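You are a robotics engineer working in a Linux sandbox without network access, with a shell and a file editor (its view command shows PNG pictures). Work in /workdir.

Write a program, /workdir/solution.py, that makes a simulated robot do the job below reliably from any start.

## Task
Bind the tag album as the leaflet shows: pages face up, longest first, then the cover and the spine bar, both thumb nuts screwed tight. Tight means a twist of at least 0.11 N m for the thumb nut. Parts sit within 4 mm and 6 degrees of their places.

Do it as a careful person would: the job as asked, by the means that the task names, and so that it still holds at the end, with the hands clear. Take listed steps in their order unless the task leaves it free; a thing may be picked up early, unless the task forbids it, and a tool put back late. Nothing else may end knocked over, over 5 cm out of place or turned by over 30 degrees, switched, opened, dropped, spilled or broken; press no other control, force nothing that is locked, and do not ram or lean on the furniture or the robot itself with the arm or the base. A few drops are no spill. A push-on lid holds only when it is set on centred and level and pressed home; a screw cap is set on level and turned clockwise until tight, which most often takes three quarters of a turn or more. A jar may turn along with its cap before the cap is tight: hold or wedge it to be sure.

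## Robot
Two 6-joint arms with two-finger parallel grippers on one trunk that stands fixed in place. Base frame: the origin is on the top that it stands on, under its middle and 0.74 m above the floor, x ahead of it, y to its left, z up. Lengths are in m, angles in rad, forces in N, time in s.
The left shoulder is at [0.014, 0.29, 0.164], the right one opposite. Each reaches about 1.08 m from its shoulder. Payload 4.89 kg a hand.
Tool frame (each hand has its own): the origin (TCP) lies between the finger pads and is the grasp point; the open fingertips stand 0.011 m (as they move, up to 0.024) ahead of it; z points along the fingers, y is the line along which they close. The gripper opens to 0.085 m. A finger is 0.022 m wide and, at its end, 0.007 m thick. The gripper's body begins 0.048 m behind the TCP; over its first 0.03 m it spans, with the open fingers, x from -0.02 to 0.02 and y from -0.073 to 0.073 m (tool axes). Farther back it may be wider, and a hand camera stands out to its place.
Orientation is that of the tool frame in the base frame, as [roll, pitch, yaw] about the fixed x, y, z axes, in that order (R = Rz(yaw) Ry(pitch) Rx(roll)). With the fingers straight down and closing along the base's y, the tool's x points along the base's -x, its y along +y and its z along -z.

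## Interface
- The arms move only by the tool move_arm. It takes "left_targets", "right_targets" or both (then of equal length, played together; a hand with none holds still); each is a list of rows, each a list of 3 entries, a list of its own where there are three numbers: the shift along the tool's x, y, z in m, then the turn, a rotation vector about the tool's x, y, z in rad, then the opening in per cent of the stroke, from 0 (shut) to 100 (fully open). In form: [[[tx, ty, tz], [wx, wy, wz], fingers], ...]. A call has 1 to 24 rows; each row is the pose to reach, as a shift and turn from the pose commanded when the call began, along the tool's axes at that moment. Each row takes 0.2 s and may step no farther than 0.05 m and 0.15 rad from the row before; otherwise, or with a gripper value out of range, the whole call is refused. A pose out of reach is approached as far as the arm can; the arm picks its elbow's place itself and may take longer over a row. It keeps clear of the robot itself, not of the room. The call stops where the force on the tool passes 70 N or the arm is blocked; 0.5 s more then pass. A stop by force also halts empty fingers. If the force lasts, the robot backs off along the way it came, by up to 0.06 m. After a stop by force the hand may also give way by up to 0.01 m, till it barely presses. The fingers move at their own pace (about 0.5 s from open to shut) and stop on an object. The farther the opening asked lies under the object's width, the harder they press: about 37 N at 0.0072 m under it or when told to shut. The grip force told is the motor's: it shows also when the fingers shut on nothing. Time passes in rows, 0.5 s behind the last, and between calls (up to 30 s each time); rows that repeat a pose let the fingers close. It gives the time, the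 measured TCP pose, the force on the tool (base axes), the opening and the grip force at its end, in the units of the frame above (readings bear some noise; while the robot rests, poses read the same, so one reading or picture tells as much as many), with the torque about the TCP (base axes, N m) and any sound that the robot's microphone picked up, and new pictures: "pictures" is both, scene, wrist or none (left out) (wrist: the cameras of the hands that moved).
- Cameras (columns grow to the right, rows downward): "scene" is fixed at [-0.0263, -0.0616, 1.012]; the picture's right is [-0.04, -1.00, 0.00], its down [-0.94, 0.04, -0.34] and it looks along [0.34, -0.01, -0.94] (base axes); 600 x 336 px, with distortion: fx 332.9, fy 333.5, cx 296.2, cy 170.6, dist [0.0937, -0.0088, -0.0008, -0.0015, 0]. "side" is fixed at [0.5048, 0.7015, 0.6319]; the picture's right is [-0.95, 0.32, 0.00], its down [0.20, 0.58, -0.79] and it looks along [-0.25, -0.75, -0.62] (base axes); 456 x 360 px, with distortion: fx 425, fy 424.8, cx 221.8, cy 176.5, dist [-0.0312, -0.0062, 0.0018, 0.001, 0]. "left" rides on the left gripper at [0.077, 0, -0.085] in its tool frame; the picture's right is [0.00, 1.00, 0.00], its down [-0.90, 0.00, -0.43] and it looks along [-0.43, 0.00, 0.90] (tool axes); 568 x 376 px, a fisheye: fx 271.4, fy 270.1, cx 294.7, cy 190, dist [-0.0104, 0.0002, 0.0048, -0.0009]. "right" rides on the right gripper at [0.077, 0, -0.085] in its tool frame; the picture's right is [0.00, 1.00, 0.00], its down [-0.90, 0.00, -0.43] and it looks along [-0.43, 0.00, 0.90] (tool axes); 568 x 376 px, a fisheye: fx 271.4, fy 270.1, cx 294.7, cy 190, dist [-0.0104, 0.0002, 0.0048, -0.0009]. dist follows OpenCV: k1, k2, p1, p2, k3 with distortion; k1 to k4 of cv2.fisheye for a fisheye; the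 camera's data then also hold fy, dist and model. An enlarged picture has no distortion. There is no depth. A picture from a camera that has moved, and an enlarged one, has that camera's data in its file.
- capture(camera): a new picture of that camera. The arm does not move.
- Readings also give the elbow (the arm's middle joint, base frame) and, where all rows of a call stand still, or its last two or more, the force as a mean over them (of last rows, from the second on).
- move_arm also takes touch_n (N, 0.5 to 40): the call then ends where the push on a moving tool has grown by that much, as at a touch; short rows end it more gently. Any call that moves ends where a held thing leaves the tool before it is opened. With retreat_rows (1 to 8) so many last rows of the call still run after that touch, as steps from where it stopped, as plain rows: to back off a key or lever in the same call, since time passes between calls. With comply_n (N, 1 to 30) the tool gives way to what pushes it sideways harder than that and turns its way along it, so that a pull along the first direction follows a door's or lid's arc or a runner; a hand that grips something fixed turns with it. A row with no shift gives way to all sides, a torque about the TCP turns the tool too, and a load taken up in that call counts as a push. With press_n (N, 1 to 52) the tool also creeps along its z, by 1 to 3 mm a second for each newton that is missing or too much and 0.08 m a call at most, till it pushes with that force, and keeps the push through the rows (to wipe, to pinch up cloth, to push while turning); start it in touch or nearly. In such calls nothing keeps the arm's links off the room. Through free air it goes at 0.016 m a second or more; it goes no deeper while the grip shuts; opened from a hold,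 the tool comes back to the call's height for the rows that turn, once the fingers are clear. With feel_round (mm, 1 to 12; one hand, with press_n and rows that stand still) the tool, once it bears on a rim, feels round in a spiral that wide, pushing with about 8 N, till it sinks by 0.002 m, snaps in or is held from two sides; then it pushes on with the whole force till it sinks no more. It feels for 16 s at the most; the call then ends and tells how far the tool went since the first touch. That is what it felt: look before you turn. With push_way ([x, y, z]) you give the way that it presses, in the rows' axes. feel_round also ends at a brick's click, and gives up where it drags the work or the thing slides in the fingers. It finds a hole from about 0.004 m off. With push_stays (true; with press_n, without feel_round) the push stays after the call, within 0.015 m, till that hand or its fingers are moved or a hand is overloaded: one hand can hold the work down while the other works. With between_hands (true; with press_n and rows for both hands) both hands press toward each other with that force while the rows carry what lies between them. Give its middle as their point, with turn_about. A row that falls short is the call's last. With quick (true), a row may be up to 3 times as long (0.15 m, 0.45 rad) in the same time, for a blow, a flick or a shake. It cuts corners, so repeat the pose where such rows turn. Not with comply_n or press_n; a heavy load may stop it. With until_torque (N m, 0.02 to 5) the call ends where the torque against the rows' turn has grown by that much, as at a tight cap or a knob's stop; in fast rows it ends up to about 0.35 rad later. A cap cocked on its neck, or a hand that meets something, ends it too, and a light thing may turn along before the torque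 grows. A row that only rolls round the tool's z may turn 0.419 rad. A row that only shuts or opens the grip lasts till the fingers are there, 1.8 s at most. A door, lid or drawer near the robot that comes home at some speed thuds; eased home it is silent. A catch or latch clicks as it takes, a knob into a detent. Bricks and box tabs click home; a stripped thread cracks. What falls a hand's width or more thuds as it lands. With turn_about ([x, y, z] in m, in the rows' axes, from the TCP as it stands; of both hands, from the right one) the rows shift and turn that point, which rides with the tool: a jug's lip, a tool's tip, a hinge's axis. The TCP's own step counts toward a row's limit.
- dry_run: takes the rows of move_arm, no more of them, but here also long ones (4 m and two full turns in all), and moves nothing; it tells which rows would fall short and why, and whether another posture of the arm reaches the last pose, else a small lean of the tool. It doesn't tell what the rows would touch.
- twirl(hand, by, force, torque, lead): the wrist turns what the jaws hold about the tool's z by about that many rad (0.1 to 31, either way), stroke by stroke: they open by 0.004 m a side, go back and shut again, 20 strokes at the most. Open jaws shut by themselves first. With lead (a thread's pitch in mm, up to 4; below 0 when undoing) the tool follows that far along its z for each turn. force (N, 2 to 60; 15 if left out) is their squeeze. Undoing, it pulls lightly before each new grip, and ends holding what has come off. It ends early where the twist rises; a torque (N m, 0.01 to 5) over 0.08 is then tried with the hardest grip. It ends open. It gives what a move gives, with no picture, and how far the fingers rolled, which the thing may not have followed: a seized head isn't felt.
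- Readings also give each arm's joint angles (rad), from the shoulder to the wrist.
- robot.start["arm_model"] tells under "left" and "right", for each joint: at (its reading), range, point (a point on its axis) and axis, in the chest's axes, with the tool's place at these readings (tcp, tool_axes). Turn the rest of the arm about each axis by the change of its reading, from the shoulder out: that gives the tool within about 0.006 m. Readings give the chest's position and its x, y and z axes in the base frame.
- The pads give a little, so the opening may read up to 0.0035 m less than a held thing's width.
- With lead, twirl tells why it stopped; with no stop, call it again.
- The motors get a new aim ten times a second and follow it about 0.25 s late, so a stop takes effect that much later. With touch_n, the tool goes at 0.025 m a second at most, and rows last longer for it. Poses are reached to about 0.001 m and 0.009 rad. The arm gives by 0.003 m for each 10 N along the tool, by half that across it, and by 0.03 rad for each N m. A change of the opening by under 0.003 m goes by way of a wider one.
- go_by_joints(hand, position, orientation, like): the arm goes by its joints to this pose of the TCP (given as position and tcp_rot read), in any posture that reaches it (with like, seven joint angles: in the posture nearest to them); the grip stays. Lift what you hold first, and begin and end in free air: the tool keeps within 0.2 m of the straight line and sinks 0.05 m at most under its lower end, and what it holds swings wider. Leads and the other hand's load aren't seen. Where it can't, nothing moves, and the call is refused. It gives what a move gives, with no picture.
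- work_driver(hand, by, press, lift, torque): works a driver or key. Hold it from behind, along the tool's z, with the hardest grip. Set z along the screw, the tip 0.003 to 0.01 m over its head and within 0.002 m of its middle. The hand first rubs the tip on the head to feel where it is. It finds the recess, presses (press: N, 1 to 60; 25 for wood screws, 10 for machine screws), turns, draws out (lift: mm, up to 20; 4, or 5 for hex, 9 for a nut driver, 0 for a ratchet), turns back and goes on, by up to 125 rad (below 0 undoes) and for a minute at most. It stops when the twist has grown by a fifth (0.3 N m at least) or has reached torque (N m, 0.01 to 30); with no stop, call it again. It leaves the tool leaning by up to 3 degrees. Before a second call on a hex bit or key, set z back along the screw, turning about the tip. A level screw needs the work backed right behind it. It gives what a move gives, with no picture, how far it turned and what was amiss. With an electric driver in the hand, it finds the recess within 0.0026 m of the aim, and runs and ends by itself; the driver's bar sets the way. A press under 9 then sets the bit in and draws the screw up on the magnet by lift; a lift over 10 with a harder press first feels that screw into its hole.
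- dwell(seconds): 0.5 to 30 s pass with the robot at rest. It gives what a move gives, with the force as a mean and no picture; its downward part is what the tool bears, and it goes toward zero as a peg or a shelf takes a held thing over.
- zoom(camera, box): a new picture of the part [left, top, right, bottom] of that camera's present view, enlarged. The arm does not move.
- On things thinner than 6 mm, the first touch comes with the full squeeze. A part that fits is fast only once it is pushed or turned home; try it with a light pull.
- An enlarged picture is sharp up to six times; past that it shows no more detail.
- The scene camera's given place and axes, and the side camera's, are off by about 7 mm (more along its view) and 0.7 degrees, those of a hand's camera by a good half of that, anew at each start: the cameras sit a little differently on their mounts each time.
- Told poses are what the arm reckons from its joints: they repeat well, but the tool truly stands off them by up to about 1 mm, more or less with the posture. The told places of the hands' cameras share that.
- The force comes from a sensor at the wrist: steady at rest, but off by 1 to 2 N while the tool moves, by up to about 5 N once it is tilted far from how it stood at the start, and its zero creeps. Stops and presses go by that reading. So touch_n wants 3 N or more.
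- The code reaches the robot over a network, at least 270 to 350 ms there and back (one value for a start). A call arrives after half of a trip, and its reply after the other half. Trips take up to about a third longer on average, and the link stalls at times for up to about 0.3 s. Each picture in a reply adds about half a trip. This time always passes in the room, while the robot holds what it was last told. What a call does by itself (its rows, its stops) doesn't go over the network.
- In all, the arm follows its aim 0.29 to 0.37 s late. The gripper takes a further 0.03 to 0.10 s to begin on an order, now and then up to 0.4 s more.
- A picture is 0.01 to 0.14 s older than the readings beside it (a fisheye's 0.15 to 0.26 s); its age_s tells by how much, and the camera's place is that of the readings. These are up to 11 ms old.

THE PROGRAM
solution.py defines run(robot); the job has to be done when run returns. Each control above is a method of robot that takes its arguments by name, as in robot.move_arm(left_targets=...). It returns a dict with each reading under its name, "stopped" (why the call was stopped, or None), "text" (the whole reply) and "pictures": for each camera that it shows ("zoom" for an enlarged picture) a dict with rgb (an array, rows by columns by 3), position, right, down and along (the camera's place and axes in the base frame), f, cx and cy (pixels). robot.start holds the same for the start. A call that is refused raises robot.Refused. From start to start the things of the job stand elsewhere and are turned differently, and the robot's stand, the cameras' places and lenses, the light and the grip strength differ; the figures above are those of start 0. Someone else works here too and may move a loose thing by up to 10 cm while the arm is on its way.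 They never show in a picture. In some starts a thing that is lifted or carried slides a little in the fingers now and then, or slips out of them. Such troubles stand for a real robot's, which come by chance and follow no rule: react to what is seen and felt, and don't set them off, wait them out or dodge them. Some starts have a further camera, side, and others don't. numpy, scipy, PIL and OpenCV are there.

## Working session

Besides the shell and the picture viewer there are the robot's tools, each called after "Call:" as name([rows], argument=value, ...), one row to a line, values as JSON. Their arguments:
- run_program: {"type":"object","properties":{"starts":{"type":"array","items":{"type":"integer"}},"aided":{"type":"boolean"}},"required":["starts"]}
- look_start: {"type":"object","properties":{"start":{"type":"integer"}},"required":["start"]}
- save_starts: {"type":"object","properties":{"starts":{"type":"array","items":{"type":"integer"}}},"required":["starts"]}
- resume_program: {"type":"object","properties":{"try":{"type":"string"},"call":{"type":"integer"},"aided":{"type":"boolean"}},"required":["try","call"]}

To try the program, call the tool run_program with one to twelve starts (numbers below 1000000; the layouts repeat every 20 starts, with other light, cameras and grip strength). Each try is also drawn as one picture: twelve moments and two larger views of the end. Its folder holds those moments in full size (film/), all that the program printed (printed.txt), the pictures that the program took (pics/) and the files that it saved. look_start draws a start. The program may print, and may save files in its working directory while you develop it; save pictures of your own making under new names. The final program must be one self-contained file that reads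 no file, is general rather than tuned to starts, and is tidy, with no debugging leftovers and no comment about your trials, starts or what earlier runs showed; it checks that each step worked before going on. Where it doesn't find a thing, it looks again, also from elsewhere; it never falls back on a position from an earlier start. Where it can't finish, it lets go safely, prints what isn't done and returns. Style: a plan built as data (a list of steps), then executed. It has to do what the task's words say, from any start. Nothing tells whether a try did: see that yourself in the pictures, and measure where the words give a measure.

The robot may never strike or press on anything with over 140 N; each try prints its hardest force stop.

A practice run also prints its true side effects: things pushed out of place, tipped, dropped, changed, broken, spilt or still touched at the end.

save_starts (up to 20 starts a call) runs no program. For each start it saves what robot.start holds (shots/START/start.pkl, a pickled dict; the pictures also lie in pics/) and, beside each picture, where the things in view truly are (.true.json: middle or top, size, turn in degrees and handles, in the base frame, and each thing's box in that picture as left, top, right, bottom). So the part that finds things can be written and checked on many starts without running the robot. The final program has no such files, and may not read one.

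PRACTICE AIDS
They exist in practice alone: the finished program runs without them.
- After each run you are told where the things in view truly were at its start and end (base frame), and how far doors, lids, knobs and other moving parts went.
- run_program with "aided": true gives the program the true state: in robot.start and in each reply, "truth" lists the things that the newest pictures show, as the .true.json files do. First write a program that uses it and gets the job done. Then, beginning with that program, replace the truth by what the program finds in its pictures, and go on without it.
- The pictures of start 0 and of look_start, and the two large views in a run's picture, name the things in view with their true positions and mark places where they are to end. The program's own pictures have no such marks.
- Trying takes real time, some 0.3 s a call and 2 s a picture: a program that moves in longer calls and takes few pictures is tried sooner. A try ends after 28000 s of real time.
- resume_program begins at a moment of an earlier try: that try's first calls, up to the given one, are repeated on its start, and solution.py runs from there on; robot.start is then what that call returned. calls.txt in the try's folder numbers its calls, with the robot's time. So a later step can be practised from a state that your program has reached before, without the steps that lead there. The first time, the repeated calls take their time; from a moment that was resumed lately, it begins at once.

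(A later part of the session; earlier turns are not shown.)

Call:
run_program(starts=[6015,6135,6010,6006,6000,6017,6009,6001,6012,6255], aided=false)

```text
start 6015: the program ran to its end; ended at 1175 s after 737 calls; force stops 0; side effects: none; picture: runs/032_start6015/film.png
truly, at the start (base frame, m): album page middle [0.205, -0.12, 0.019], turned -90.0 degrees; album page middle [0.305, 0.31, 0.019], turned -90.0 degrees; album page middle [0.405, -0.12, 0.019], turned -90.0 degrees; album page middle [0.205, 0.31, 0.019], turned -90.0 degrees; album page middle [0.305, -0.12, 0.019], turned -90.0 degrees; album page middle [0.405, 0.31, 0.019], turned -90.0 degrees; album cover middle [0.39, 0.095, 0.019], turned -90.0 degrees; spine bar middle [0.195, 0.145, 0.019], turned 0.0 degrees; thumb nut middle [0.131, 0.177, 0.009], turned -131.0 degrees; thumb nut middle [0.095, 0.105, 0.007], turned 31.0 degrees; tag album leaflet middle [0.57, 0.095, 0.133], turned -90.0 degrees; green paper pad middle [0.585, -0.25, 0.008], turned -90.0 degrees; orange paper pad middle [0.585, -0.42, 0.013], turned -89.0 degrees; white paper pad middle [0.585, 0.44, 0.015], turned -91.0 degrees; tag album board middle [0.305, 0.095, 0.009], turned -90.0 degrees; album back middle [0.275, 0.095, 0.031], turned -90.0 degrees
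truly, at the end (base frame, m): album page middle [0.274, 0.099, 0.016], turned -90.0 degrees; album page middle [0.274, 0.104, 0.02], turned -90.0 degrees; album page middle [0.274, 0.109, 0.024], turned -90.0 degrees; album page middle [0.274, 0.114, 0.028], turned -90.0 degrees; album page middle [0.274, 0.119, 0.032], turned -90.0 degrees; album page middle [0.273, 0.124, 0.036], turned -91.0 degrees; album cover middle [0.274, 0.129, 0.04], turned -91.0 degrees; spine bar middle [0.274, 0.167, 0.044], turned -90.0 degrees; thumb nut middle [0.292, 0.167, 0.053], turned -30.0 degrees; thumb nut middle [0.256, 0.167, 0.053], turned 3.0 degrees; green paper pad middle [0.585, -0.25, 0.008], turned -90.0 degrees; tag album leaflet middle [0.57, 0.095, 0.133], turned -90.0 degrees; orange paper pad middle [0.585, -0.42, 0.013], turned -89.0 degrees; tag album board middle [0.305, 0.095, 0.009], turned -90.0 degrees; album back middle [0.274, 0.094, 0.031], turned -90.0 degrees
[402s #337] trouble (screw the first nut tight): something is in the fingers' way
[559s #514] trouble (screw the first nut tight): the part slipped out of the fingers
last: [1174s #737] done: take the hand away

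start 6135: the program ran to its end; ended at 974 s after 469 calls; force stops 0; side effects: none; picture: runs/032_start6135/film.png
truly, at the start (base frame, m): album page middle [0.205, -0.12, 0.019], turned -90.0 degrees; album page middle [0.305, 0.31, 0.019], turned -90.0 degrees; album page middle [0.405, -0.12, 0.019], turned -90.0 degrees; album page middle [0.205, 0.31, 0.019], turned -90.0 degrees; album page middle [0.305, -0.12, 0.019], turned -90.0 degrees; album page middle [0.405, 0.31, 0.019], turned -90.0 degrees; album cover middle [0.39, 0.095, 0.019], turned -90.0 degrees; spine bar middle [0.195, 0.145, 0.019], turned 0.0 degrees; thumb nut middle [0.131, 0.177, 0.009], turned -131.0 degrees; thumb nut middle [0.095, 0.105, 0.007], turned 31.0 degrees; tag album leaflet middle [0.57, 0.095, 0.133], turned -90.0 degrees; green paper pad middle [0.585, -0.25, 0.008], turned -90.0 degrees; white paper pad middle [0.585, 0.44, 0.015], turned -91.0 degrees; tag album board middle [0.305, 0.095, 0.009], turned -90.0 degrees; orange paper pad middle [0.585, -0.42, 0.013], turned -89.0 degrees; album back middle [0.275, 0.095, 0.031], turned -90.0 degrees
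truly, at the end (base frame, m): album page middle [0.277, 0.1, 0.016], turned -90.0 degrees; album page middle [0.277, 0.106, 0.02], turned -89.0 degrees; album page middle [0.277, 0.111, 0.024], turned -89.0 degrees; album page middle [0.277, 0.116, 0.028], turned -89.0 degrees; album page middle [0.276, 0.121, 0.032], turned -89.0 degrees; album page middle [0.277, 0.126, 0.036], turned -89.0 degrees; album cover middle [0.277, 0.131, 0.04], turned -89.0 degrees; spine bar middle [0.276, 0.169, 0.044], turned -91.0 degrees; thumb nut middle [0.258, 0.169, 0.053], turned 78.0 degrees; thumb nut middle [0.294, 0.168, 0.053], turned -8.0 degrees; green paper pad middle [0.585, -0.25, 0.008], turned -90.0 degrees; tag album leaflet middle [0.57, 0.095, 0.133], turned -90.0 degrees; orange paper pad middle [0.585, -0.42, 0.013], turned -89.0 degrees; tag album board middle [0.305, 0.095, 0.009], turned -90.0 degrees; album back middle [0.275, 0.096, 0.031], turned -90.0 degrees
last: [974s #469] done: take the hand away

start 6010: the program ran to its end; ended at 815 s after 358 calls; force stops 0; side effects: none; picture: runs/032_start6010/film.png
truly, at the start (base frame, m): album page middle [0.255, -0.12, 0.019], turned -90.0 degrees; album page middle [0.355, 0.31, 0.019], turned -90.0 degrees; album page middle [0.455, -0.12, 0.019], turned -90.0 degrees; album page middle [0.255, 0.31, 0.019], turned -90.0 degrees; album page middle [0.355, -0.12, 0.019], turned -90.0 degrees; album page middle [0.455, 0.31, 0.019], turned -90.0 degrees; album cover middle [0.44, 0.095, 0.019], turned -90.0 degrees; spine bar middle [0.245, 0.145, 0.019], turned 0.0 degrees; thumb nut middle [0.444, 0.225, 0.015], turned -48.0 degrees; thumb nut middle [0.182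, 0.174, 0.009], turned -95.0 degrees; tag album leaflet middle [0.62, 0.095, 0.133], turned -90.0 degrees; green paper pad middle [0.635, -0.25, 0.008], turned -89.0 degrees; orange paper pad middle [0.635, -0.42, 0.013], turned -89.0 degrees; tag album board middle [0.355, 0.095, 0.009], turned -90.0 degrees; album back middle [0.325, 0.095, 0.031], turned -90.0 degrees; white paper pad middle [0.635, 0.44, 0.015], turned -91.0 degrees
truly, at the end (base frame, m): album page middle [0.326, 0.099, 0.016], turned -89.0 degrees; album page middle [0.326, 0.104, 0.02], turned -89.0 degrees; album page middle [0.325, 0.11, 0.024], turned -90.0 degrees; album page middle [0.326, 0.114, 0.028], turned -89.0 degrees; album page middle [0.326, 0.119, 0.032], turned -89.0 degrees; album page middle [0.325, 0.124, 0.036], turned -89.0 degrees; album cover middle [0.326, 0.129, 0.04], turned -89.0 degrees; spine bar middle [0.325, 0.167, 0.044], turned -89.0 degrees; thumb nut middle [0.344, 0.167, 0.053], turned -101.0 degrees; thumb nut middle [0.308, 0.167, 0.053], turned -33.0 degrees; green paper pad middle [0.635, -0.25, 0.008], turned -89.0 degrees; album back middle [0.325, 0.094, 0.031], turned -90.0 degrees; tag album board middle [0.355, 0.095, 0.009], turned -90.0 degrees; tag album leaflet middle [0.62, 0.095, 0.133], turned -90.0 degrees; orange paper pad middle [0.635, -0.42, 0.013], turned -89.0 degrees
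last: [814s #358] done: take the hand away

start 6006: the program ran to its end; ended at 931 s after 401 calls; force stops 0; side effects: none; picture: runs/032_start6006/film.png
truly, at the start (base frame, m): album page middle [0.255, -0.12, 0.019], turned -90.0 degrees; album page middle [0.355, 0.31, 0.019], turned -90.0 degrees; album page middle [0.455, -0.12, 0.019], turned -90.0 degrees; album page middle [0.255, 0.31, 0.019], turned -90.0 degrees; album page middle [0.355, -0.12, 0.019], turned -90.0 degrees; album page middle [0.455, 0.31, 0.019], turned -90.0 degrees; album cover middle [0.44, 0.095, 0.019], turned -90.0 degrees; spine bar middle [0.245, 0.145, 0.019], turned 0.0 degrees; thumb nut middle [0.156, 0.169, 0.007], turned -85.0 degrees; thumb nut middle [0.185, -0.011, 0.01], turned -40.0 degrees; tag album leaflet middle [0.62, 0.095, 0.133], turned -90.0 degrees; green paper pad middle [0.635, -0.25, 0.008], turned -90.0 degrees; white paper pad middle [0.635, 0.44, 0.015], turned -91.0 degrees; tag album board middle [0.355, 0.095, 0.009], turned -90.0 degrees; album back middle [0.325, 0.095, 0.031], turned -90.0 degrees; orange paper pad middle [0.635, -0.42, 0.013], turned -89.0 degrees
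truly, at the end (base frame, m): album page middle [0.325, 0.099, 0.016], turned -90.0 degrees; album page middle [0.325, 0.104, 0.02], turned -90.0 degrees; album page middle [0.325, 0.109, 0.024], turned -90.0 degrees; album page middle [0.325, 0.114, 0.028], turned -90.0 degrees; album page middle [0.324, 0.12, 0.032], turned -90.0 degrees; album page middle [0.325, 0.125, 0.036], turned -90.0 degrees; album cover middle [0.324, 0.129, 0.04], turned -90.0 degrees; spine bar middle [0.325, 0.167, 0.044], turned -90.0 degrees; thumb nut middle [0.307, 0.167, 0.053], turned -125.0 degrees; thumb nut middle [0.343, 0.167, 0.053], turned 52.0 degrees; green paper pad middle [0.635, -0.25, 0.008], turned -90.0 degrees; tag album board middle [0.355, 0.095, 0.009], turned -90.0 degrees; album back middle [0.325, 0.094, 0.031], turned -90.0 degrees; tag album leaflet middle [0.62, 0.095, 0.133], turned -90.0 degrees; orange paper pad middle [0.635, -0.42, 0.013], turned -89.0 degrees
last: [931s #401] done: take the hand away

start 6000: the program ran to its end; ended at 969 s after 442 calls; force stops 0; side effects: none; picture: runs/032_start6000/film.png
truly, at the start (base frame, m): album page middle [0.205, -0.17, 0.019], turned -90.0 degrees; album page middle [0.305, 0.26, 0.019], turned -90.0 degrees; album page middle [0.405, -0.17, 0.019], turned -90.0 degrees; album page middle [0.205, 0.26, 0.019], turned -90.0 degrees; album page middle [0.305, -0.17, 0.019], turned -90.0 degrees; album page middle [0.405, 0.26, 0.019], turned -90.0 degrees; album cover middle [0.39, 0.045, 0.019], turned -90.0 degrees; spine bar middle [0.195, 0.095, 0.019], turned 0.0 degrees; thumb nut middle [0.057, 0.08, 0.007], turned 95.0 degrees; thumb nut middle [0.221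, -0.05, 0.015], turned 7.0 degrees; tag album leaflet middle [0.57, 0.045, 0.133], turned -90.0 degrees; green paper pad middle [0.585, -0.3, 0.008], turned -89.0 degrees; orange paper pad middle [0.585, -0.47, 0.013], turned -89.0 degrees; white paper pad middle [0.585, 0.39, 0.015], turned -91.0 degrees; tag album board middle [0.305, 0.045, 0.009], turned -90.0 degrees; album back middle [0.275, 0.045, 0.031], turned -90.0 degrees
truly, at the end (base frame, m): album page middle [0.276, 0.05, 0.016], turned -90.0 degrees; album page middle [0.276, 0.055, 0.02], turned -90.0 degrees; album page middle [0.276, 0.06, 0.024], turned -90.0 degrees; album page middle [0.277, 0.065, 0.028], turned -89.0 degrees; album page middle [0.277, 0.07, 0.032], turned -89.0 degrees; album page middle [0.276, 0.075, 0.036], turned -89.0 degrees; album cover middle [0.277, 0.08, 0.04], turned -89.0 degrees; spine bar middle [0.276, 0.118, 0.044], turned -90.0 degrees; thumb nut middle [0.258, 0.118, 0.053], turned -47.0 degrees; thumb nut middle [0.294, 0.118, 0.053], turned -114.0 degrees; green paper pad middle [0.585, -0.3, 0.008], turned -89.0 degrees; tag album leaflet middle [0.57, 0.045, 0.133], turned -90.0 degrees; tag album board middle [0.305, 0.045, 0.009], turned -90.0 degrees; album back middle [0.275, 0.045, 0.031], turned -90.0 degrees; orange paper pad middle [0.585, -0.47, 0.013], turned -89.0 degrees
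last: [969s #442] done: take the hand away

start 6017: the program ran to its end; ended at 864 s after 390 calls; force stops 0; side effects: none; picture: runs/032_start6017/film.png
truly, at the start (base frame, m): album page middle [0.255, -0.22, 0.019], turned -90.0 degrees; album page middle [0.355, 0.21, 0.019], turned -90.0 degrees; album page middle [0.455, -0.22, 0.019], turned -90.0 degrees; album page middle [0.255, 0.21, 0.019], turned -90.0 degrees; album page middle [0.355, -0.22, 0.019], turned -90.0 degrees; album page middle [0.455, 0.21, 0.019], turned -90.0 degrees; album cover middle [0.44, -0.005, 0.019], turned -90.0 degrees; spine bar middle [0.245, 0.045, 0.019], turned 0.0 degrees; thumb nut middle [0.096, -0.005, 0.007], turned -20.0 degrees; thumb nut middle [0.087, 0.062, 0.007], turned -108.0 degrees; tag album leaflet middle [0.62, -0.005, 0.133], turned -90.0 degrees; tag album board middle [0.355, -0.005, 0.009], turned -90.0 degrees; album back middle [0.325, -0.005, 0.031], turned -90.0 degrees; white paper pad middle [0.635, 0.34, 0.015], turned -91.0 degrees; green paper pad middle [0.635, -0.35, 0.008], turned -89.0 degrees; orange paper pad middle [0.635, -0.52, 0.013], turned -89.0 degrees
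truly, at the end (base frame, m): album page middle [0.325, 0.0, 0.016], turned -90.0 degrees; album page middle [0.325, 0.005, 0.02], turned -90.0 degrees; album page middle [0.325, 0.01, 0.024], turned -90.0 degrees; album page middle [0.324, 0.015, 0.028], turned -91.0 degrees; album page middle [0.325, 0.02, 0.032], turned -91.0 degrees; album page middle [0.325, 0.025, 0.036], turned -90.0 degrees; album cover middle [0.325, 0.03, 0.04], turned -90.0 degrees; spine bar middle [0.325, 0.068, 0.044], turned 90.0 degrees; thumb nut middle [0.343, 0.068, 0.053], turned -107.0 degrees; thumb nut middle [0.307, 0.068, 0.053], turned 150.0 degrees; album back middle [0.325, -0.005, 0.031], turned -90.0 degrees; tag album board middle [0.355, -0.005, 0.009], turned -90.0 degrees; tag album leaflet middle [0.62, -0.005, 0.133], turned -90.0 degrees; green paper pad middle [0.635, -0.35, 0.008], turned -89.0 degrees
last: [864s #390] done: take the hand away

start 6009: the program ran to its end; ended at 875 s after 393 calls; force stops 0; side effects: none; picture: runs/032_start6009/film.png
truly, at the start (base frame, m): album page middle [0.205, -0.17, 0.019], turned -90.0 degrees; album page middle [0.305, 0.26, 0.019], turned -90.0 degrees; album page middle [0.405, -0.17, 0.019], turned -90.0 degrees; album page middle [0.205, 0.26, 0.019], turned -90.0 degrees; album page middle [0.305, -0.17, 0.019], turned -90.0 degrees; album page middle [0.405, 0.26, 0.019], turned -90.0 degrees; album cover middle [0.39, 0.045, 0.019], turned -90.0 degrees; spine bar middle [0.195, 0.095, 0.019], turned 0.0 degrees; thumb nut middle [0.248, 0.166, 0.015], turned -37.0 degrees; thumb nut middle [0.089, 0.009, 0.007], turned -154.0 degrees; tag album leaflet middle [0.572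, 0.029, 0.133], turned -90.0 degrees; green paper pad middle [0.585, -0.3, 0.008], turned -90.0 degrees; orange paper pad middle [0.585, -0.47, 0.013], turned -89.0 degrees; white paper pad middle [0.585, 0.39, 0.015], turned -91.0 degrees; tag album board middle [0.305, 0.045, 0.009], turned -90.0 degrees; album back middle [0.275, 0.045, 0.031], turned -90.0 degrees
truly, at the end (base frame, m): album page middle [0.276, 0.05, 0.016], turned -90.0 degrees; album page middle [0.276, 0.056, 0.02], turned -90.0 degrees; album page middle [0.276, 0.061, 0.024], turned -89.0 degrees; album page middle [0.276, 0.066, 0.028], turned -90.0 degrees; album page middle [0.276, 0.07, 0.032], turned -90.0 degrees; album page middle [0.276, 0.075, 0.036], turned -90.0 degrees; album cover middle [0.276, 0.08, 0.04], turned -91.0 degrees; spine bar middle [0.276, 0.118, 0.044], turned -90.0 degrees; thumb nut middle [0.294, 0.118, 0.053], turned -72.0 degrees; thumb nut middle [0.258, 0.119, 0.053], turned -68.0 degrees; tag album leaflet middle [0.572, 0.029, 0.133], turned -90.0 degrees; green paper pad middle [0.585, -0.3, 0.008], turned -90.0 degrees; tag album board middle [0.305, 0.045, 0.009], turned -90.0 degrees; album back middle [0.275, 0.046, 0.031], turned -90.0 degrees; orange paper pad middle [0.585, -0.47, 0.013], turned -89.0 degrees
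last: [875s #393] done: take the hand away

start 6001: the program ran to its end; ended at 869 s after 370 calls; force stops 0; side effects: none; picture: runs/032_start6001/film.png
truly, at the start (base frame, m): album page middle [0.255, -0.12, 0.019], turned -90.0 degrees; album page middle [0.355, 0.31, 0.019], turned -90.0 degrees; album page middle [0.455, -0.12, 0.019], turned -90.0 degrees; album page middle [0.255, 0.31, 0.019], turned -90.0 degrees; album page middle [0.355, -0.12, 0.019], turned -90.0 degrees; album page middle [0.455, 0.31, 0.019], turned -90.0 degrees; album cover middle [0.44, 0.095, 0.019], turned -90.0 degrees; spine bar middle [0.245, 0.145, 0.019], turned 0.0 degrees; thumb nut middle [0.134, -0.035, 0.007], turned 129.0 degrees; thumb nut middle [0.161, -0.108, 0.007], turned -83.0 degrees; tag album leaflet middle [0.62, 0.095, 0.133], turned -90.0 degrees; green paper pad middle [0.635, -0.25, 0.008], turned -90.0 degrees; tag album board middle [0.355, 0.095, 0.009], turned -90.0 degrees; orange paper pad middle [0.635, -0.42, 0.013], turned -89.0 degrees; album back middle [0.325, 0.095, 0.031], turned -90.0 degrees
truly, at the end (base frame, m): album page middle [0.326, 0.1, 0.016], turned -90.0 degrees; album page middle [0.326, 0.105, 0.02], turned -90.0 degrees; album page middle [0.326, 0.109, 0.024], turned -90.0 degrees; album page middle [0.327, 0.115, 0.028], turned -89.0 degrees; album page middle [0.327, 0.12, 0.032], turned -89.0 degrees; album page middle [0.327, 0.125, 0.036], turned -89.0 degrees; album cover middle [0.326, 0.13, 0.04], turned -89.0 degrees; spine bar middle [0.326, 0.168, 0.044], turned -90.0 degrees; thumb nut middle [0.344, 0.167, 0.053], turned -136.0 degrees; thumb nut middle [0.308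, 0.168, 0.053], turned -86.0 degrees; green paper pad middle [0.635, -0.25, 0.008], turned -90.0 degrees; tag album board middle [0.355, 0.095, 0.009], turned -90.0 degrees; album back middle [0.325, 0.095, 0.031], turned -90.0 degrees; tag album leaflet middle [0.62, 0.095, 0.133], turned -90.0 degrees; orange paper pad middle [0.635, -0.42, 0.013], turned -89.0 degrees
last: [869s #370] done: take the hand away

start 6012: the program ran to its end; ended at 867 s after 382 calls; force stops 0; side effects: none; picture: runs/032_start6012/film.png
truly, at the start (base frame, m): album page middle [0.255, -0.12, 0.019], turned -90.0 degrees; album page middle [0.355, 0.31, 0.019], turned -90.0 degrees; album page middle [0.455, -0.12, 0.019], turned -90.0 degrees; album page middle [0.255, 0.31, 0.019], turned -90.0 degrees; album page middle [0.355, -0.12, 0.019], turned -90.0 degrees; album page middle [0.455, 0.31, 0.019], turned -90.0 degrees; album cover middle [0.44, 0.095, 0.019], turned -90.0 degrees; spine bar middle [0.245, 0.145, 0.019], turned 0.0 degrees; thumb nut middle [0.186, -0.164, 0.007], turned -58.0 degrees; thumb nut middle [0.157, 0.118, 0.007], turned -158.0 degrees; tag album leaflet middle [0.62, 0.095, 0.133], turned -90.0 degrees; green paper pad middle [0.635, -0.25, 0.008], turned -90.0 degrees; orange paper pad middle [0.635, -0.42, 0.013], turned -89.0 degrees; tag album board middle [0.355, 0.095, 0.009], turned -90.0 degrees; album back middle [0.325, 0.095, 0.031], turned -90.0 degrees
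truly, at the end (base frame, m): album page middle [0.325, 0.1, 0.016], turned -90.0 degrees; album page middle [0.326, 0.105, 0.02], turned -90.0 degrees; album page middle [0.326, 0.11, 0.024], turned -90.0 degrees; album page middle [0.325, 0.115, 0.028], turned -90.0 degrees; album page middle [0.326, 0.12, 0.032], turned -90.0 degrees; album page middle [0.325, 0.125, 0.036], turned -91.0 degrees; album cover middle [0.325, 0.13, 0.04], turned -91.0 degrees; spine bar middle [0.325, 0.168, 0.044], turned -91.0 degrees; thumb nut middle [0.344, 0.168, 0.053], turned 8.0 degrees; thumb nut middle [0.308, 0.168, 0.053], turned 163.0 degrees; green paper pad middle [0.635, -0.25, 0.008], turned -90.0 degrees; tag album board middle [0.355, 0.095, 0.009], turned -90.0 degrees; album back middle [0.325, 0.095, 0.031], turned -90.0 degrees; tag album leaflet middle [0.62, 0.095, 0.133], turned -90.0 degrees; orange paper pad middle [0.635, -0.42, 0.013], turned -89.0 degrees
last: [867s #382] done: take the hand away

start 6255: the program ran to its end; ended at 908 s after 497 calls; force stops 0; side effects: none; picture: runs/032_start6255/film.png
truly, at the start (base frame, m): album page middle [0.205, -0.12, 0.019], turned -90.0 degrees; album page middle [0.305, 0.31, 0.019], turned -90.0 degrees; album page middle [0.405, -0.12, 0.019], turned -90.0 degrees; album page middle [0.205, 0.31, 0.019], turned -90.0 degrees; album page middle [0.305, -0.12, 0.019], turned -90.0 degrees; album page middle [0.405, 0.31, 0.019], turned -90.0 degrees; album cover middle [0.39, 0.095, 0.019], turned -90.0 degrees; spine bar middle [0.195, 0.145, 0.019], turned 0.0 degrees; thumb nut middle [0.131, 0.177, 0.009], turned -131.0 degrees; thumb nut middle [0.095,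 0.105, 0.007], turned 31.0 degrees; tag album leaflet middle [0.57, 0.095, 0.133], turned -90.0 degrees; green paper pad middle [0.585, -0.25, 0.008], turned -90.0 degrees; orange paper pad middle [0.585, -0.42, 0.013], turned -89.0 degrees; white paper pad middle [0.585, 0.44, 0.015], turned -91.0 degrees; tag album board middle [0.305, 0.095, 0.009], turned -90.0 degrees; album back middle [0.275, 0.095, 0.031], turned -90.0 degrees
truly, at the end (base frame, m): album page middle [0.276, 0.101, 0.016], turned -90.0 degrees; album page middle [0.276, 0.105, 0.02], turned -90.0 degrees; album page middle [0.276, 0.111, 0.024], turned -90.0 degrees; album page middle [0.276, 0.115, 0.028], turned -90.0 degrees; album page middle [0.275, 0.12, 0.032], turned -90.0 degrees; album page middle [0.276, 0.125, 0.036], turned -90.0 degrees; album cover middle [0.276, 0.13, 0.04], turned -90.0 degrees; spine bar middle [0.276, 0.169, 0.044], turned -89.0 degrees; thumb nut middle [0.294, 0.168, 0.053], turned -7.0 degrees; thumb nut middle [0.258, 0.169, 0.053], turned -3.0 degrees; green paper pad middle [0.585, -0.25, 0.008], turned -90.0 degrees; tag album leaflet middle [0.57, 0.095, 0.133], turned -90.0 degrees; orange paper pad middle [0.585, -0.42, 0.013], turned -89.0 degrees; tag album board middle [0.305, 0.095, 0.009], turned -90.0 degrees; album back middle [0.275, 0.095, 0.031], turned -90.0 degrees
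[397s #297] trouble (screw the first nut tight): the nut is no longer where it was
last: [908s #497] done: take the hand away
```

```bash
cd /workdir && for d in runs/032_*; do echo $d $(grep ' wrench ' $d/dbg.txt | sed -E 's/.*wrench ([0-9.-]+) .* F ([0-9.]+)/\1(F\2)/' | tr '\n' ' ') "sounds: $(grep -c SOUND $d/dbg.txt)"; done; grep -h SOUND runs/032_*/dbg.txt | cut -c1-160 | head; echo; awk '/put the spine bar on/{f=1} f' runs/032_start6015/dbg.txt | cut -c1-190 | head -90
```

```text
runs/032_start6000 0.180(F42.6) 0.027(F42.6) 0.270(F42.8) 0.233(F42.6) sounds: 0
runs/032_start6001 0.180(F39.2) 0.020(F39.0) 0.167(F39.0) 0.170(F38.4) sounds: 0
runs/032_start6006 0.020(F44.7) 0.270(F44.8) 0.030(F45.2) 0.193(F44.9) 0.240(F45.2) sounds: 0
runs/032_start6009 0.160(F23.6) 0.160(F24.3) 0.130(F23.8) sounds: 0
runs/032_start6010 0.177(F30.0) 0.170(F30.1) 0.173(F30.2) sounds: 0
runs/032_start6012 0.163(F41.4) 0.183(F42.0) 0.173(F41.7) sounds: 0
runs/032_start6015 0.027(F20.7) 0.127(F20.5) 0.020(F20.5) 0.133(F20.2) 0.143(F20.6) sounds: 0
runs/032_start6017 0.180(F39.4) 0.203(F39.6) 0.177(F39.6) sounds: 0
runs/032_start6135 0.040(F26.7) 0.190(F27.1) 0.027(F26.1) 0.173(F27.0) 0.200(F26.9) sounds: 0
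runs/032_start6255 0.197(F33.4) 0.180(F33.5) 0.177(F34.1) sounds: 0

[351s #226] done: put the spine bar on
[351s #226] done: save
[352s #228] view_album back [273.6 167.7  13.6] hd 90.4 tilt 0.0 sup 0.87
[352s #229] pic50 nut None sup 0.30 
[352s #229] check_post None
[356s #233] pic52 nut [131.9 176.3  11. ] hd 33.8 tilt 77.5 sup 0.76 
[356s #331] choose: tried 98 [137.6 172.2  30.2] hd 143.9 tilt 159.9
[396s #334] pic53 nut [131.9 175.4   8.9] hd 32.2 tilt 78.0 sup 0.69 
[399s #335] try grip [137.6 171.3  28.1] hd 143.9 tilt 159.9 thing [131.9 175.4   8.9] hd 32.2 tilt 78.0 y.axis -0.05
[402s #337] STOP move_arm stopped in row 5 (right hand): TOUCH l [0.1389 0.1699 0.034 ] w 0.0275
[402s #337] trouble (screw the first nut tight): something is in the fingers' way
[410s #342] view_album back [273.6 167.8  13.6] hd 90.4 tilt 0.0 sup 0.86
[412s #344] view_album back [273.6 167.8  13.6] hd 90.4 tilt 0.0 sup 0.86
[412s #345] pic56 nut None sup 0.31 
[412s #345] check_post None
[415s #349] pic58 nut [132.  176.2  10.8] hd 34.5 tilt 78.1 sup 0.74 
[415s #446] choose: tried 97 [141.3 175.2  29.7] hd 173.6 tilt 139.9
[456s #449] pic59 nut None sup 0.51 
[456s #449] pic59 nut [130.  176.6   5.2] hd 46.0 tilt 89.3 sup 0.77 
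[456s #453] choose: tried 4 [125.  176.5  25.7] hd -178.6 tilt 180.0
[464s #457] pic60 nut [130.6 176.2   8.6] hd 49.7 tilt 89.8 sup 0.88 
[466s #458] try grip [125.6 176.1  29.1] hd -178.6 tilt 180.0 thing [130.6 176.2   8.6] hd 49.7 tilt 89.8 y.axis 0.66
[471s #461] grip tcp [125.1 176.4  29.2] hd -178.6 tilt 179.7 w 0.0209 F 20.7 held [-5.4 -0.2 20.7] hd 131.9 tilt 90.5
[478s #464] carry tcp [389.5 176.7  62.7] hd 90.2 tilt 139.9
[480s #465] STOP move_arm stopped in row 9 (right hand): TOUCH l [0.3896 0.1768 0.0387] w 0.0209
[482s #466] let_go tcp [389.5 176.9  38.7] hd 89.8 tilt 140.0 held [-5.4 -0.2 20.7] hd 131.9 tilt 90.5
[483s #467] stand_nut_up 
[487s #470] view_album back [273.8 167.8  13.6] hd 90.4 tilt 0.0 sup 0.86
[487s #471] pic62 nut None sup 0.29 
[487s #471] check_post None
[491s #475] pic64 nut [391.5 186.   17.5] hd -53.9 tilt 84.2 sup 0.69 
[504s #480] pic65 nut None sup 0.56 
[504s #480] pic65 nut [393.1 186.1  15.5] hd 15.3 tilt 86.8 sup 0.86 
[516s #486] pic66 nut [393.2 186.3  14.8] hd 19.1 tilt 85.7 sup 0.83 
[519s #487] try grip [399.2 189.8  34. ] hd -149.4 tilt 159.9 thing [393.2 186.3  14.8] hd 19.1 tilt 85.7 y.axis -0.0
[524s #490] grip tcp [399.3 189.8  34.5] hd -149.2 tilt 160.2 w 0.0176 F 16.7 held [-0.   0.1 21. ] hd -177.8 tilt 114.0
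[530s #493] carry tcp [388.8 194.4  62.8] hd 90.0 tilt 155.3
[533s #494] STOP move_arm stopped in row 9 (right hand): TOUCH l [0.3887 0.1946 0.0358] w 0.0176
[535s #495] let_go tcp [388.8 194.5  35.8] hd 90.1 tilt 155.3 held [-0.   0.1 21. ] hd -177.8 tilt 114.0
[536s #496] stand_nut_up 
[540s #499] view_album back [273.9 168.   13.6] hd 90.4 tilt 0.0 sup 0.84
[540s #500] pic68 nut None sup 0.30 
[540s #500] check_post None
[543s #504] pic70 nut [387.9 192.9  14.1] hd 0.0 tilt 0.6 sup 0.87 
[547s #507] pic71 nut [387.8 193.1  14.6] hd 0.0 tilt 0.3 sup 0.87 
[549s #508] try grip [387.8 193.1  35.1] hd 90.4 tilt 180.0 thing [387.8 193.1  14.6] hd 0.0 tilt 0.3 y.axis 0.01
[554s #511] grip tcp [388.  192.9  34.9] hd 90.4 tilt 179.7 w 0.0176 F 12.7 held [ 0.1 -0.2 20.3] hd 90.4 tilt 179.4
[559s #514] STOP move_arm stopped in row 6 (right hand): the held thing left the tool; the commanded pose is now the measured one [0.2938 0.1683 0.0899] w 0.0121
[559s #514] trouble (screw the first nut tight): the part slipped out of the fingers
[561s #515] let_go tcp [293.8 168.3  89.5] hd 90.4 tilt 179.4 held [ 0.1 -0.2 20.3] hd 90.4 tilt 179.4
[563s #518] view_album back [273.6 167.9  13.6] hd 90.4 tilt 0.0 sup 0.82
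[566s #520] view_album back [273.6 167.7  13.6] hd 90.3 tilt 0.0 sup 0.86
[566s #521] pic74 nut None sup 0.30 
[566s #521] check_post None
[569s #525] pic76 nut [317.9 187.4  16.6] hd -120.9 tilt 149.3 sup 0.91 
[576s #529] pic77 nut [318.1 187.3  16.6] hd -120.9 tilt 150.3 sup 0.74 
[578s #530] try grip [318.1 187.3  37.1] hd -149.8 tilt 180.0 thing [318.1 187.3  16.6] hd -120.9 tilt 150.3 y.axis 0.24
[583s #533] grip tcp [318.7 187.6  36.7] hd -149.5 tilt 180.0 w 0.0176 F 18.1 held [ 0.6  0.1 20.1] hd -28.6 tilt 29.7
[591s #536] carry tcp [388.7 172.4  57.8] hd 90.2 tilt 140.0
[593s #537] STOP move_arm stopped in row 9 (right hand): TOUCH l [0.3891 0.1726 0.0336] w 0.0176
[595s #538] let_go tcp [389.  172.6  33.6] hd 89.8 tilt 140.0 held [ 0.6  0.1 20.1] hd -28.6 tilt 29.7
[596s #539] stand_nut_up 
[600s #542] view_album back [273.7 167.9  13.6] hd 90.3 tilt 0.0 sup 0.87
[600s #543] pic79 nut None sup 0.30 
[600s #543] check_post None
[604s #547] pic81 nut [389.  179.3  15.8] hd 3.5 tilt 89.4 sup 0.88 
[609s #551] pic82 nut [388.9 179.2  15.7] hd 3.8 tilt 89.4 sup 0.86 
[612s #552] try grip [388.3 187.8  34.6] hd 93.5 tilt 155.4 thing [388.9 179.2  15.7] hd 3.8 tilt 89.4 y.axis -0.0
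[617s #555] grip tcp [388.2 187.6  34.8] hd 93.4 tilt 155.3 w 0.0172 F 20.3 held [ 0.4  0.  20.9] hd 89.7 tilt 115.3
[622s #558] carry tcp [388.9 172.4  57.9] hd 90.3 tilt 139.5
[624s #559] STOP move_arm stopped in row 8 (right hand): TOUCH l [0.3891 0.1727 0.0336] w 0.0172
[626s #560] let_go tcp [389.1 172.6  33.6] hd 90.3 tilt 139.6 held [ 0.4  0.  20.9] hd 89.7 tilt 115.3
[627s #561] stand_nut_up 
[631s #564] view_album back [273.5 167.8  13.6] hd 90.3 tilt 0.0 sup 0.86
[631s #565] pic84 nut None sup 0.29 
[631s #565] check_post None
[634s #569] pic86 nut [387.8 180.3  14.3] hd -0.0 tilt 0.2 sup 0.88 
[638s #572] pic87 nut [387.8 180.3  14.6] hd -0.0 tilt 0.2 sup 0.88 
[641s #573] try grip [387.8 180.3  35.1] hd 90.3 tilt 180.0 thing [387.8 180.3  14.6] hd -0.0 tilt 0.2 y.axis 0.0
[646s #576] grip tcp [387.7 180.   35.1] hd 90.2 tilt 180.0 w 0.0172 F 12.6 held [ 0.3  0.1 20.5] hd 90.2 tilt 179.8
[650s #579] carry tcp [291.6 167.2  86.6] hd 90.1 tilt 180.0
[650s #580] pic88 nut [290.6 167.8  66.2] hd -0.1 tilt 1.3 sup 0.85 
[654s #582] STOP move_arm stopped in row 6 (right hand): TOUCH l [0.2926 0.1677 0.0777] w 0.0172
[656s #583] let_go tcp [292.6 167.7  77.6] hd 90.7 tilt 180.0 held [ 0.6 -1.  20.4] hd 90.2 tilt 178.7
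[659s #586] view_album back [273.5 168.   13.6] hd 90.3 tilt 0.0 sup 0.92
[659s #587] pic90 nut [291.8 168.   56.9] hd 90.3 tilt 0.6 sup 0.87 
[659s #587] check_post [291.8 168.   56.9] hd 90.3 tilt 0.6
[659s #588] pic91 nut [291.8 168.   56.8] hd 90.3 tilt 0.5 sup 0.87 
[735s #591] twirl None rolled 19.024 strokes 7 tcp [292.4 168.5  74.4] hd 80.3 tilt 179.5
[735s #592] pic92 nut [291.8 167.8  55.3] hd 90.3 tilt 1.0 sup 0.84 
```

```bash
cd /workdir && grep -E ' wrench | twirl ' runs/032_start6015/dbg.txt runs/032_start6009/dbg.txt | cut -c1-260; grep -h 'choose: tried' runs/032_*/dbg.txt | awk '{print $5}' | sort -n | tail -8 | tr '\n' ' '; ls runs/032_start6015; cat runs/032_start6015/printed.txt | tail -5; tail -5 runs/032_start6015/calls.txt
```

```text
runs/032_start6015/dbg.txt:[735s #591] twirl None rolled 19.024 strokes 7 tcp [292.4 168.5  74.4] hd 80.3 tilt 179.5
runs/032_start6015/dbg.txt:[797s #594] twirl None rolled 15.882 strokes 6 tcp [293.5 169.2  73.3] hd 80.7 tilt 179.5
runs/032_start6015/dbg.txt:[824s #614] wrench 0.027 readings [0.04, 0.03, 0.03, 0.04, 0.03, 0.04, 0.05, 0.05, 0.05, 0.07, 0.04, 0.05, 0.04, 0.06, 0.04, 0.01] F 20.7
runs/032_start6015/dbg.txt:[856s #615] STOP twirl the twist at the wrist rose to the torque asked for [0.2932 0.167  0.0734] w 0.0264
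runs/032_start6015/dbg.txt:[856s #615] twirl None rolled 3.159 strokes 4 tcp [293.2 167.   73.4] hd -101.8 tilt 179.4
runs/032_start6015/dbg.txt:[886s #635] wrench 0.127 readings [0.03, 0.04, 0.06, 0.17, 0.15, 0.12, 0.07, 0.07, 0.16, 0.15, 0.13, 0.11, 0.1, 0.12, 0.05, 0.05] F 20.5
runs/032_start6015/dbg.txt:[985s #666] twirl None rolled 15.708 strokes 6 tcp [256.8 167.5  75.8] hd 90.6 tilt 179.3
runs/032_start6015/dbg.txt:[1046s #669] twirl None rolled 15.708 strokes 6 tcp [257.5 169.4  72.5] hd 90.5 tilt 179.2
runs/032_start6015/dbg.txt:[1073s #689] wrench 0.020 readings [0.05, 0.05, 0.03, 0.04, 0.06, 0.05, 0.05, 0.05, 0.05, 0.04, 0.06, 0.05, 0.07, 0.07, 0.06, 0.04] F 20.5
runs/032_start6015/dbg.txt:[1107s #690] STOP twirl the twist at the wrist rose to the torque asked for [0.2569 0.168  0.0726] w 0.0275
runs/032_start6015/dbg.txt:[1107s #690] twirl None rolled 4.974 strokes 4 tcp [256.9 168.   72.6] hd -158.0 tilt 179.5
runs/032_start6015/dbg.txt:[1136s #710] wrench 0.133 readings [0.05, 0.05, 0.04, 0.08, 0.18, 0.15, 0.13, 0.12, 0.1, 0.08, 0.06, 0.14, 0.19, 0.14, 0.12, 0.02] F 20.2
runs/032_start6015/dbg.txt:[1170s #735] wrench 0.143 readings [0.03, 0.03, 0.07, 0.19, 0.17, 0.12, 0.09, 0.06, 0.12, 0.14, 0.13, 0.14, 0.12, 0.12, 0.06, 0.04] F 20.6
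runs/032_start6009/dbg.txt:[481s #265] twirl None rolled 19.024 strokes 7 tcp [292.7 118.1  75.7] hd 79.4 tilt 179.9
runs/032_start6009/dbg.txt:[559s #268] STOP twirl the twist at the wrist rose to the torque asked for [0.2934 0.1177 0.0727] w 0.0277
runs/032_start6009/dbg.txt:[559s #268] twirl None rolled 18.431 strokes 8 tcp [293.4 117.7  72.7] hd 131.5 tilt 179.4
runs/032_start6009/dbg.txt:[586s #288] wrench 0.160 readings [-0.01, -0.02, -0.01, 0.1, 0.09, 0.1, 0.04, 0.05, 0.15, 0.15, 0.1, 0.06, 0.01, 0.05, 0.14, -0.03] F 23.6
runs/032_start6009/dbg.txt:[740s #343] twirl None rolled 18.85 strokes 7 tcp [256.8 119.3  75.3] hd 88.8 tilt 179.2
runs/032_start6009/dbg.txt:[811s #346] twirl None rolled 18.85 strokes 7 tcp [256.4 118.2  72.9] hd 89.6 tilt 179.7
runs/032_start6009/dbg.txt:[838s #366] wrench 0.160 readings [-0.01, -0.01, -0.01, 0.08, 0.06, 0.04, 0.1, 0.11, 0.16, 0.15, 0.12, 0.07, 0.02, 0.05, 0.14, 0.01] F 24.3
runs/032_start6009/dbg.txt:[870s #391] wrench 0.130 readings [0.02, 0.02, 0.02, 0.11, 0.1, 0.1, 0.05, 0.02, 0.17, 0.15, 0.14, 0.1, 0.02, 0.01, 0.13, 0.0] F 23.8
4 5 5 30 42 48 97 98 calls.txt
dbg.txt
film
film.png
log.pkl
pics
printed.txt
solution.py
state.pkl
[402s #337] trouble (screw the first nut tight): something is in the fingers' way
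[559s #514] trouble (screw the first nut tight): the part slipped out of the fingers
last: [1174s #737] done: take the hand away
733 1166.7 s move_arm
734 1167.8 s move_arm
735 1169.6 s move_arm
736 1170.7 s move_arm
737 1174.5 s move_arm
```

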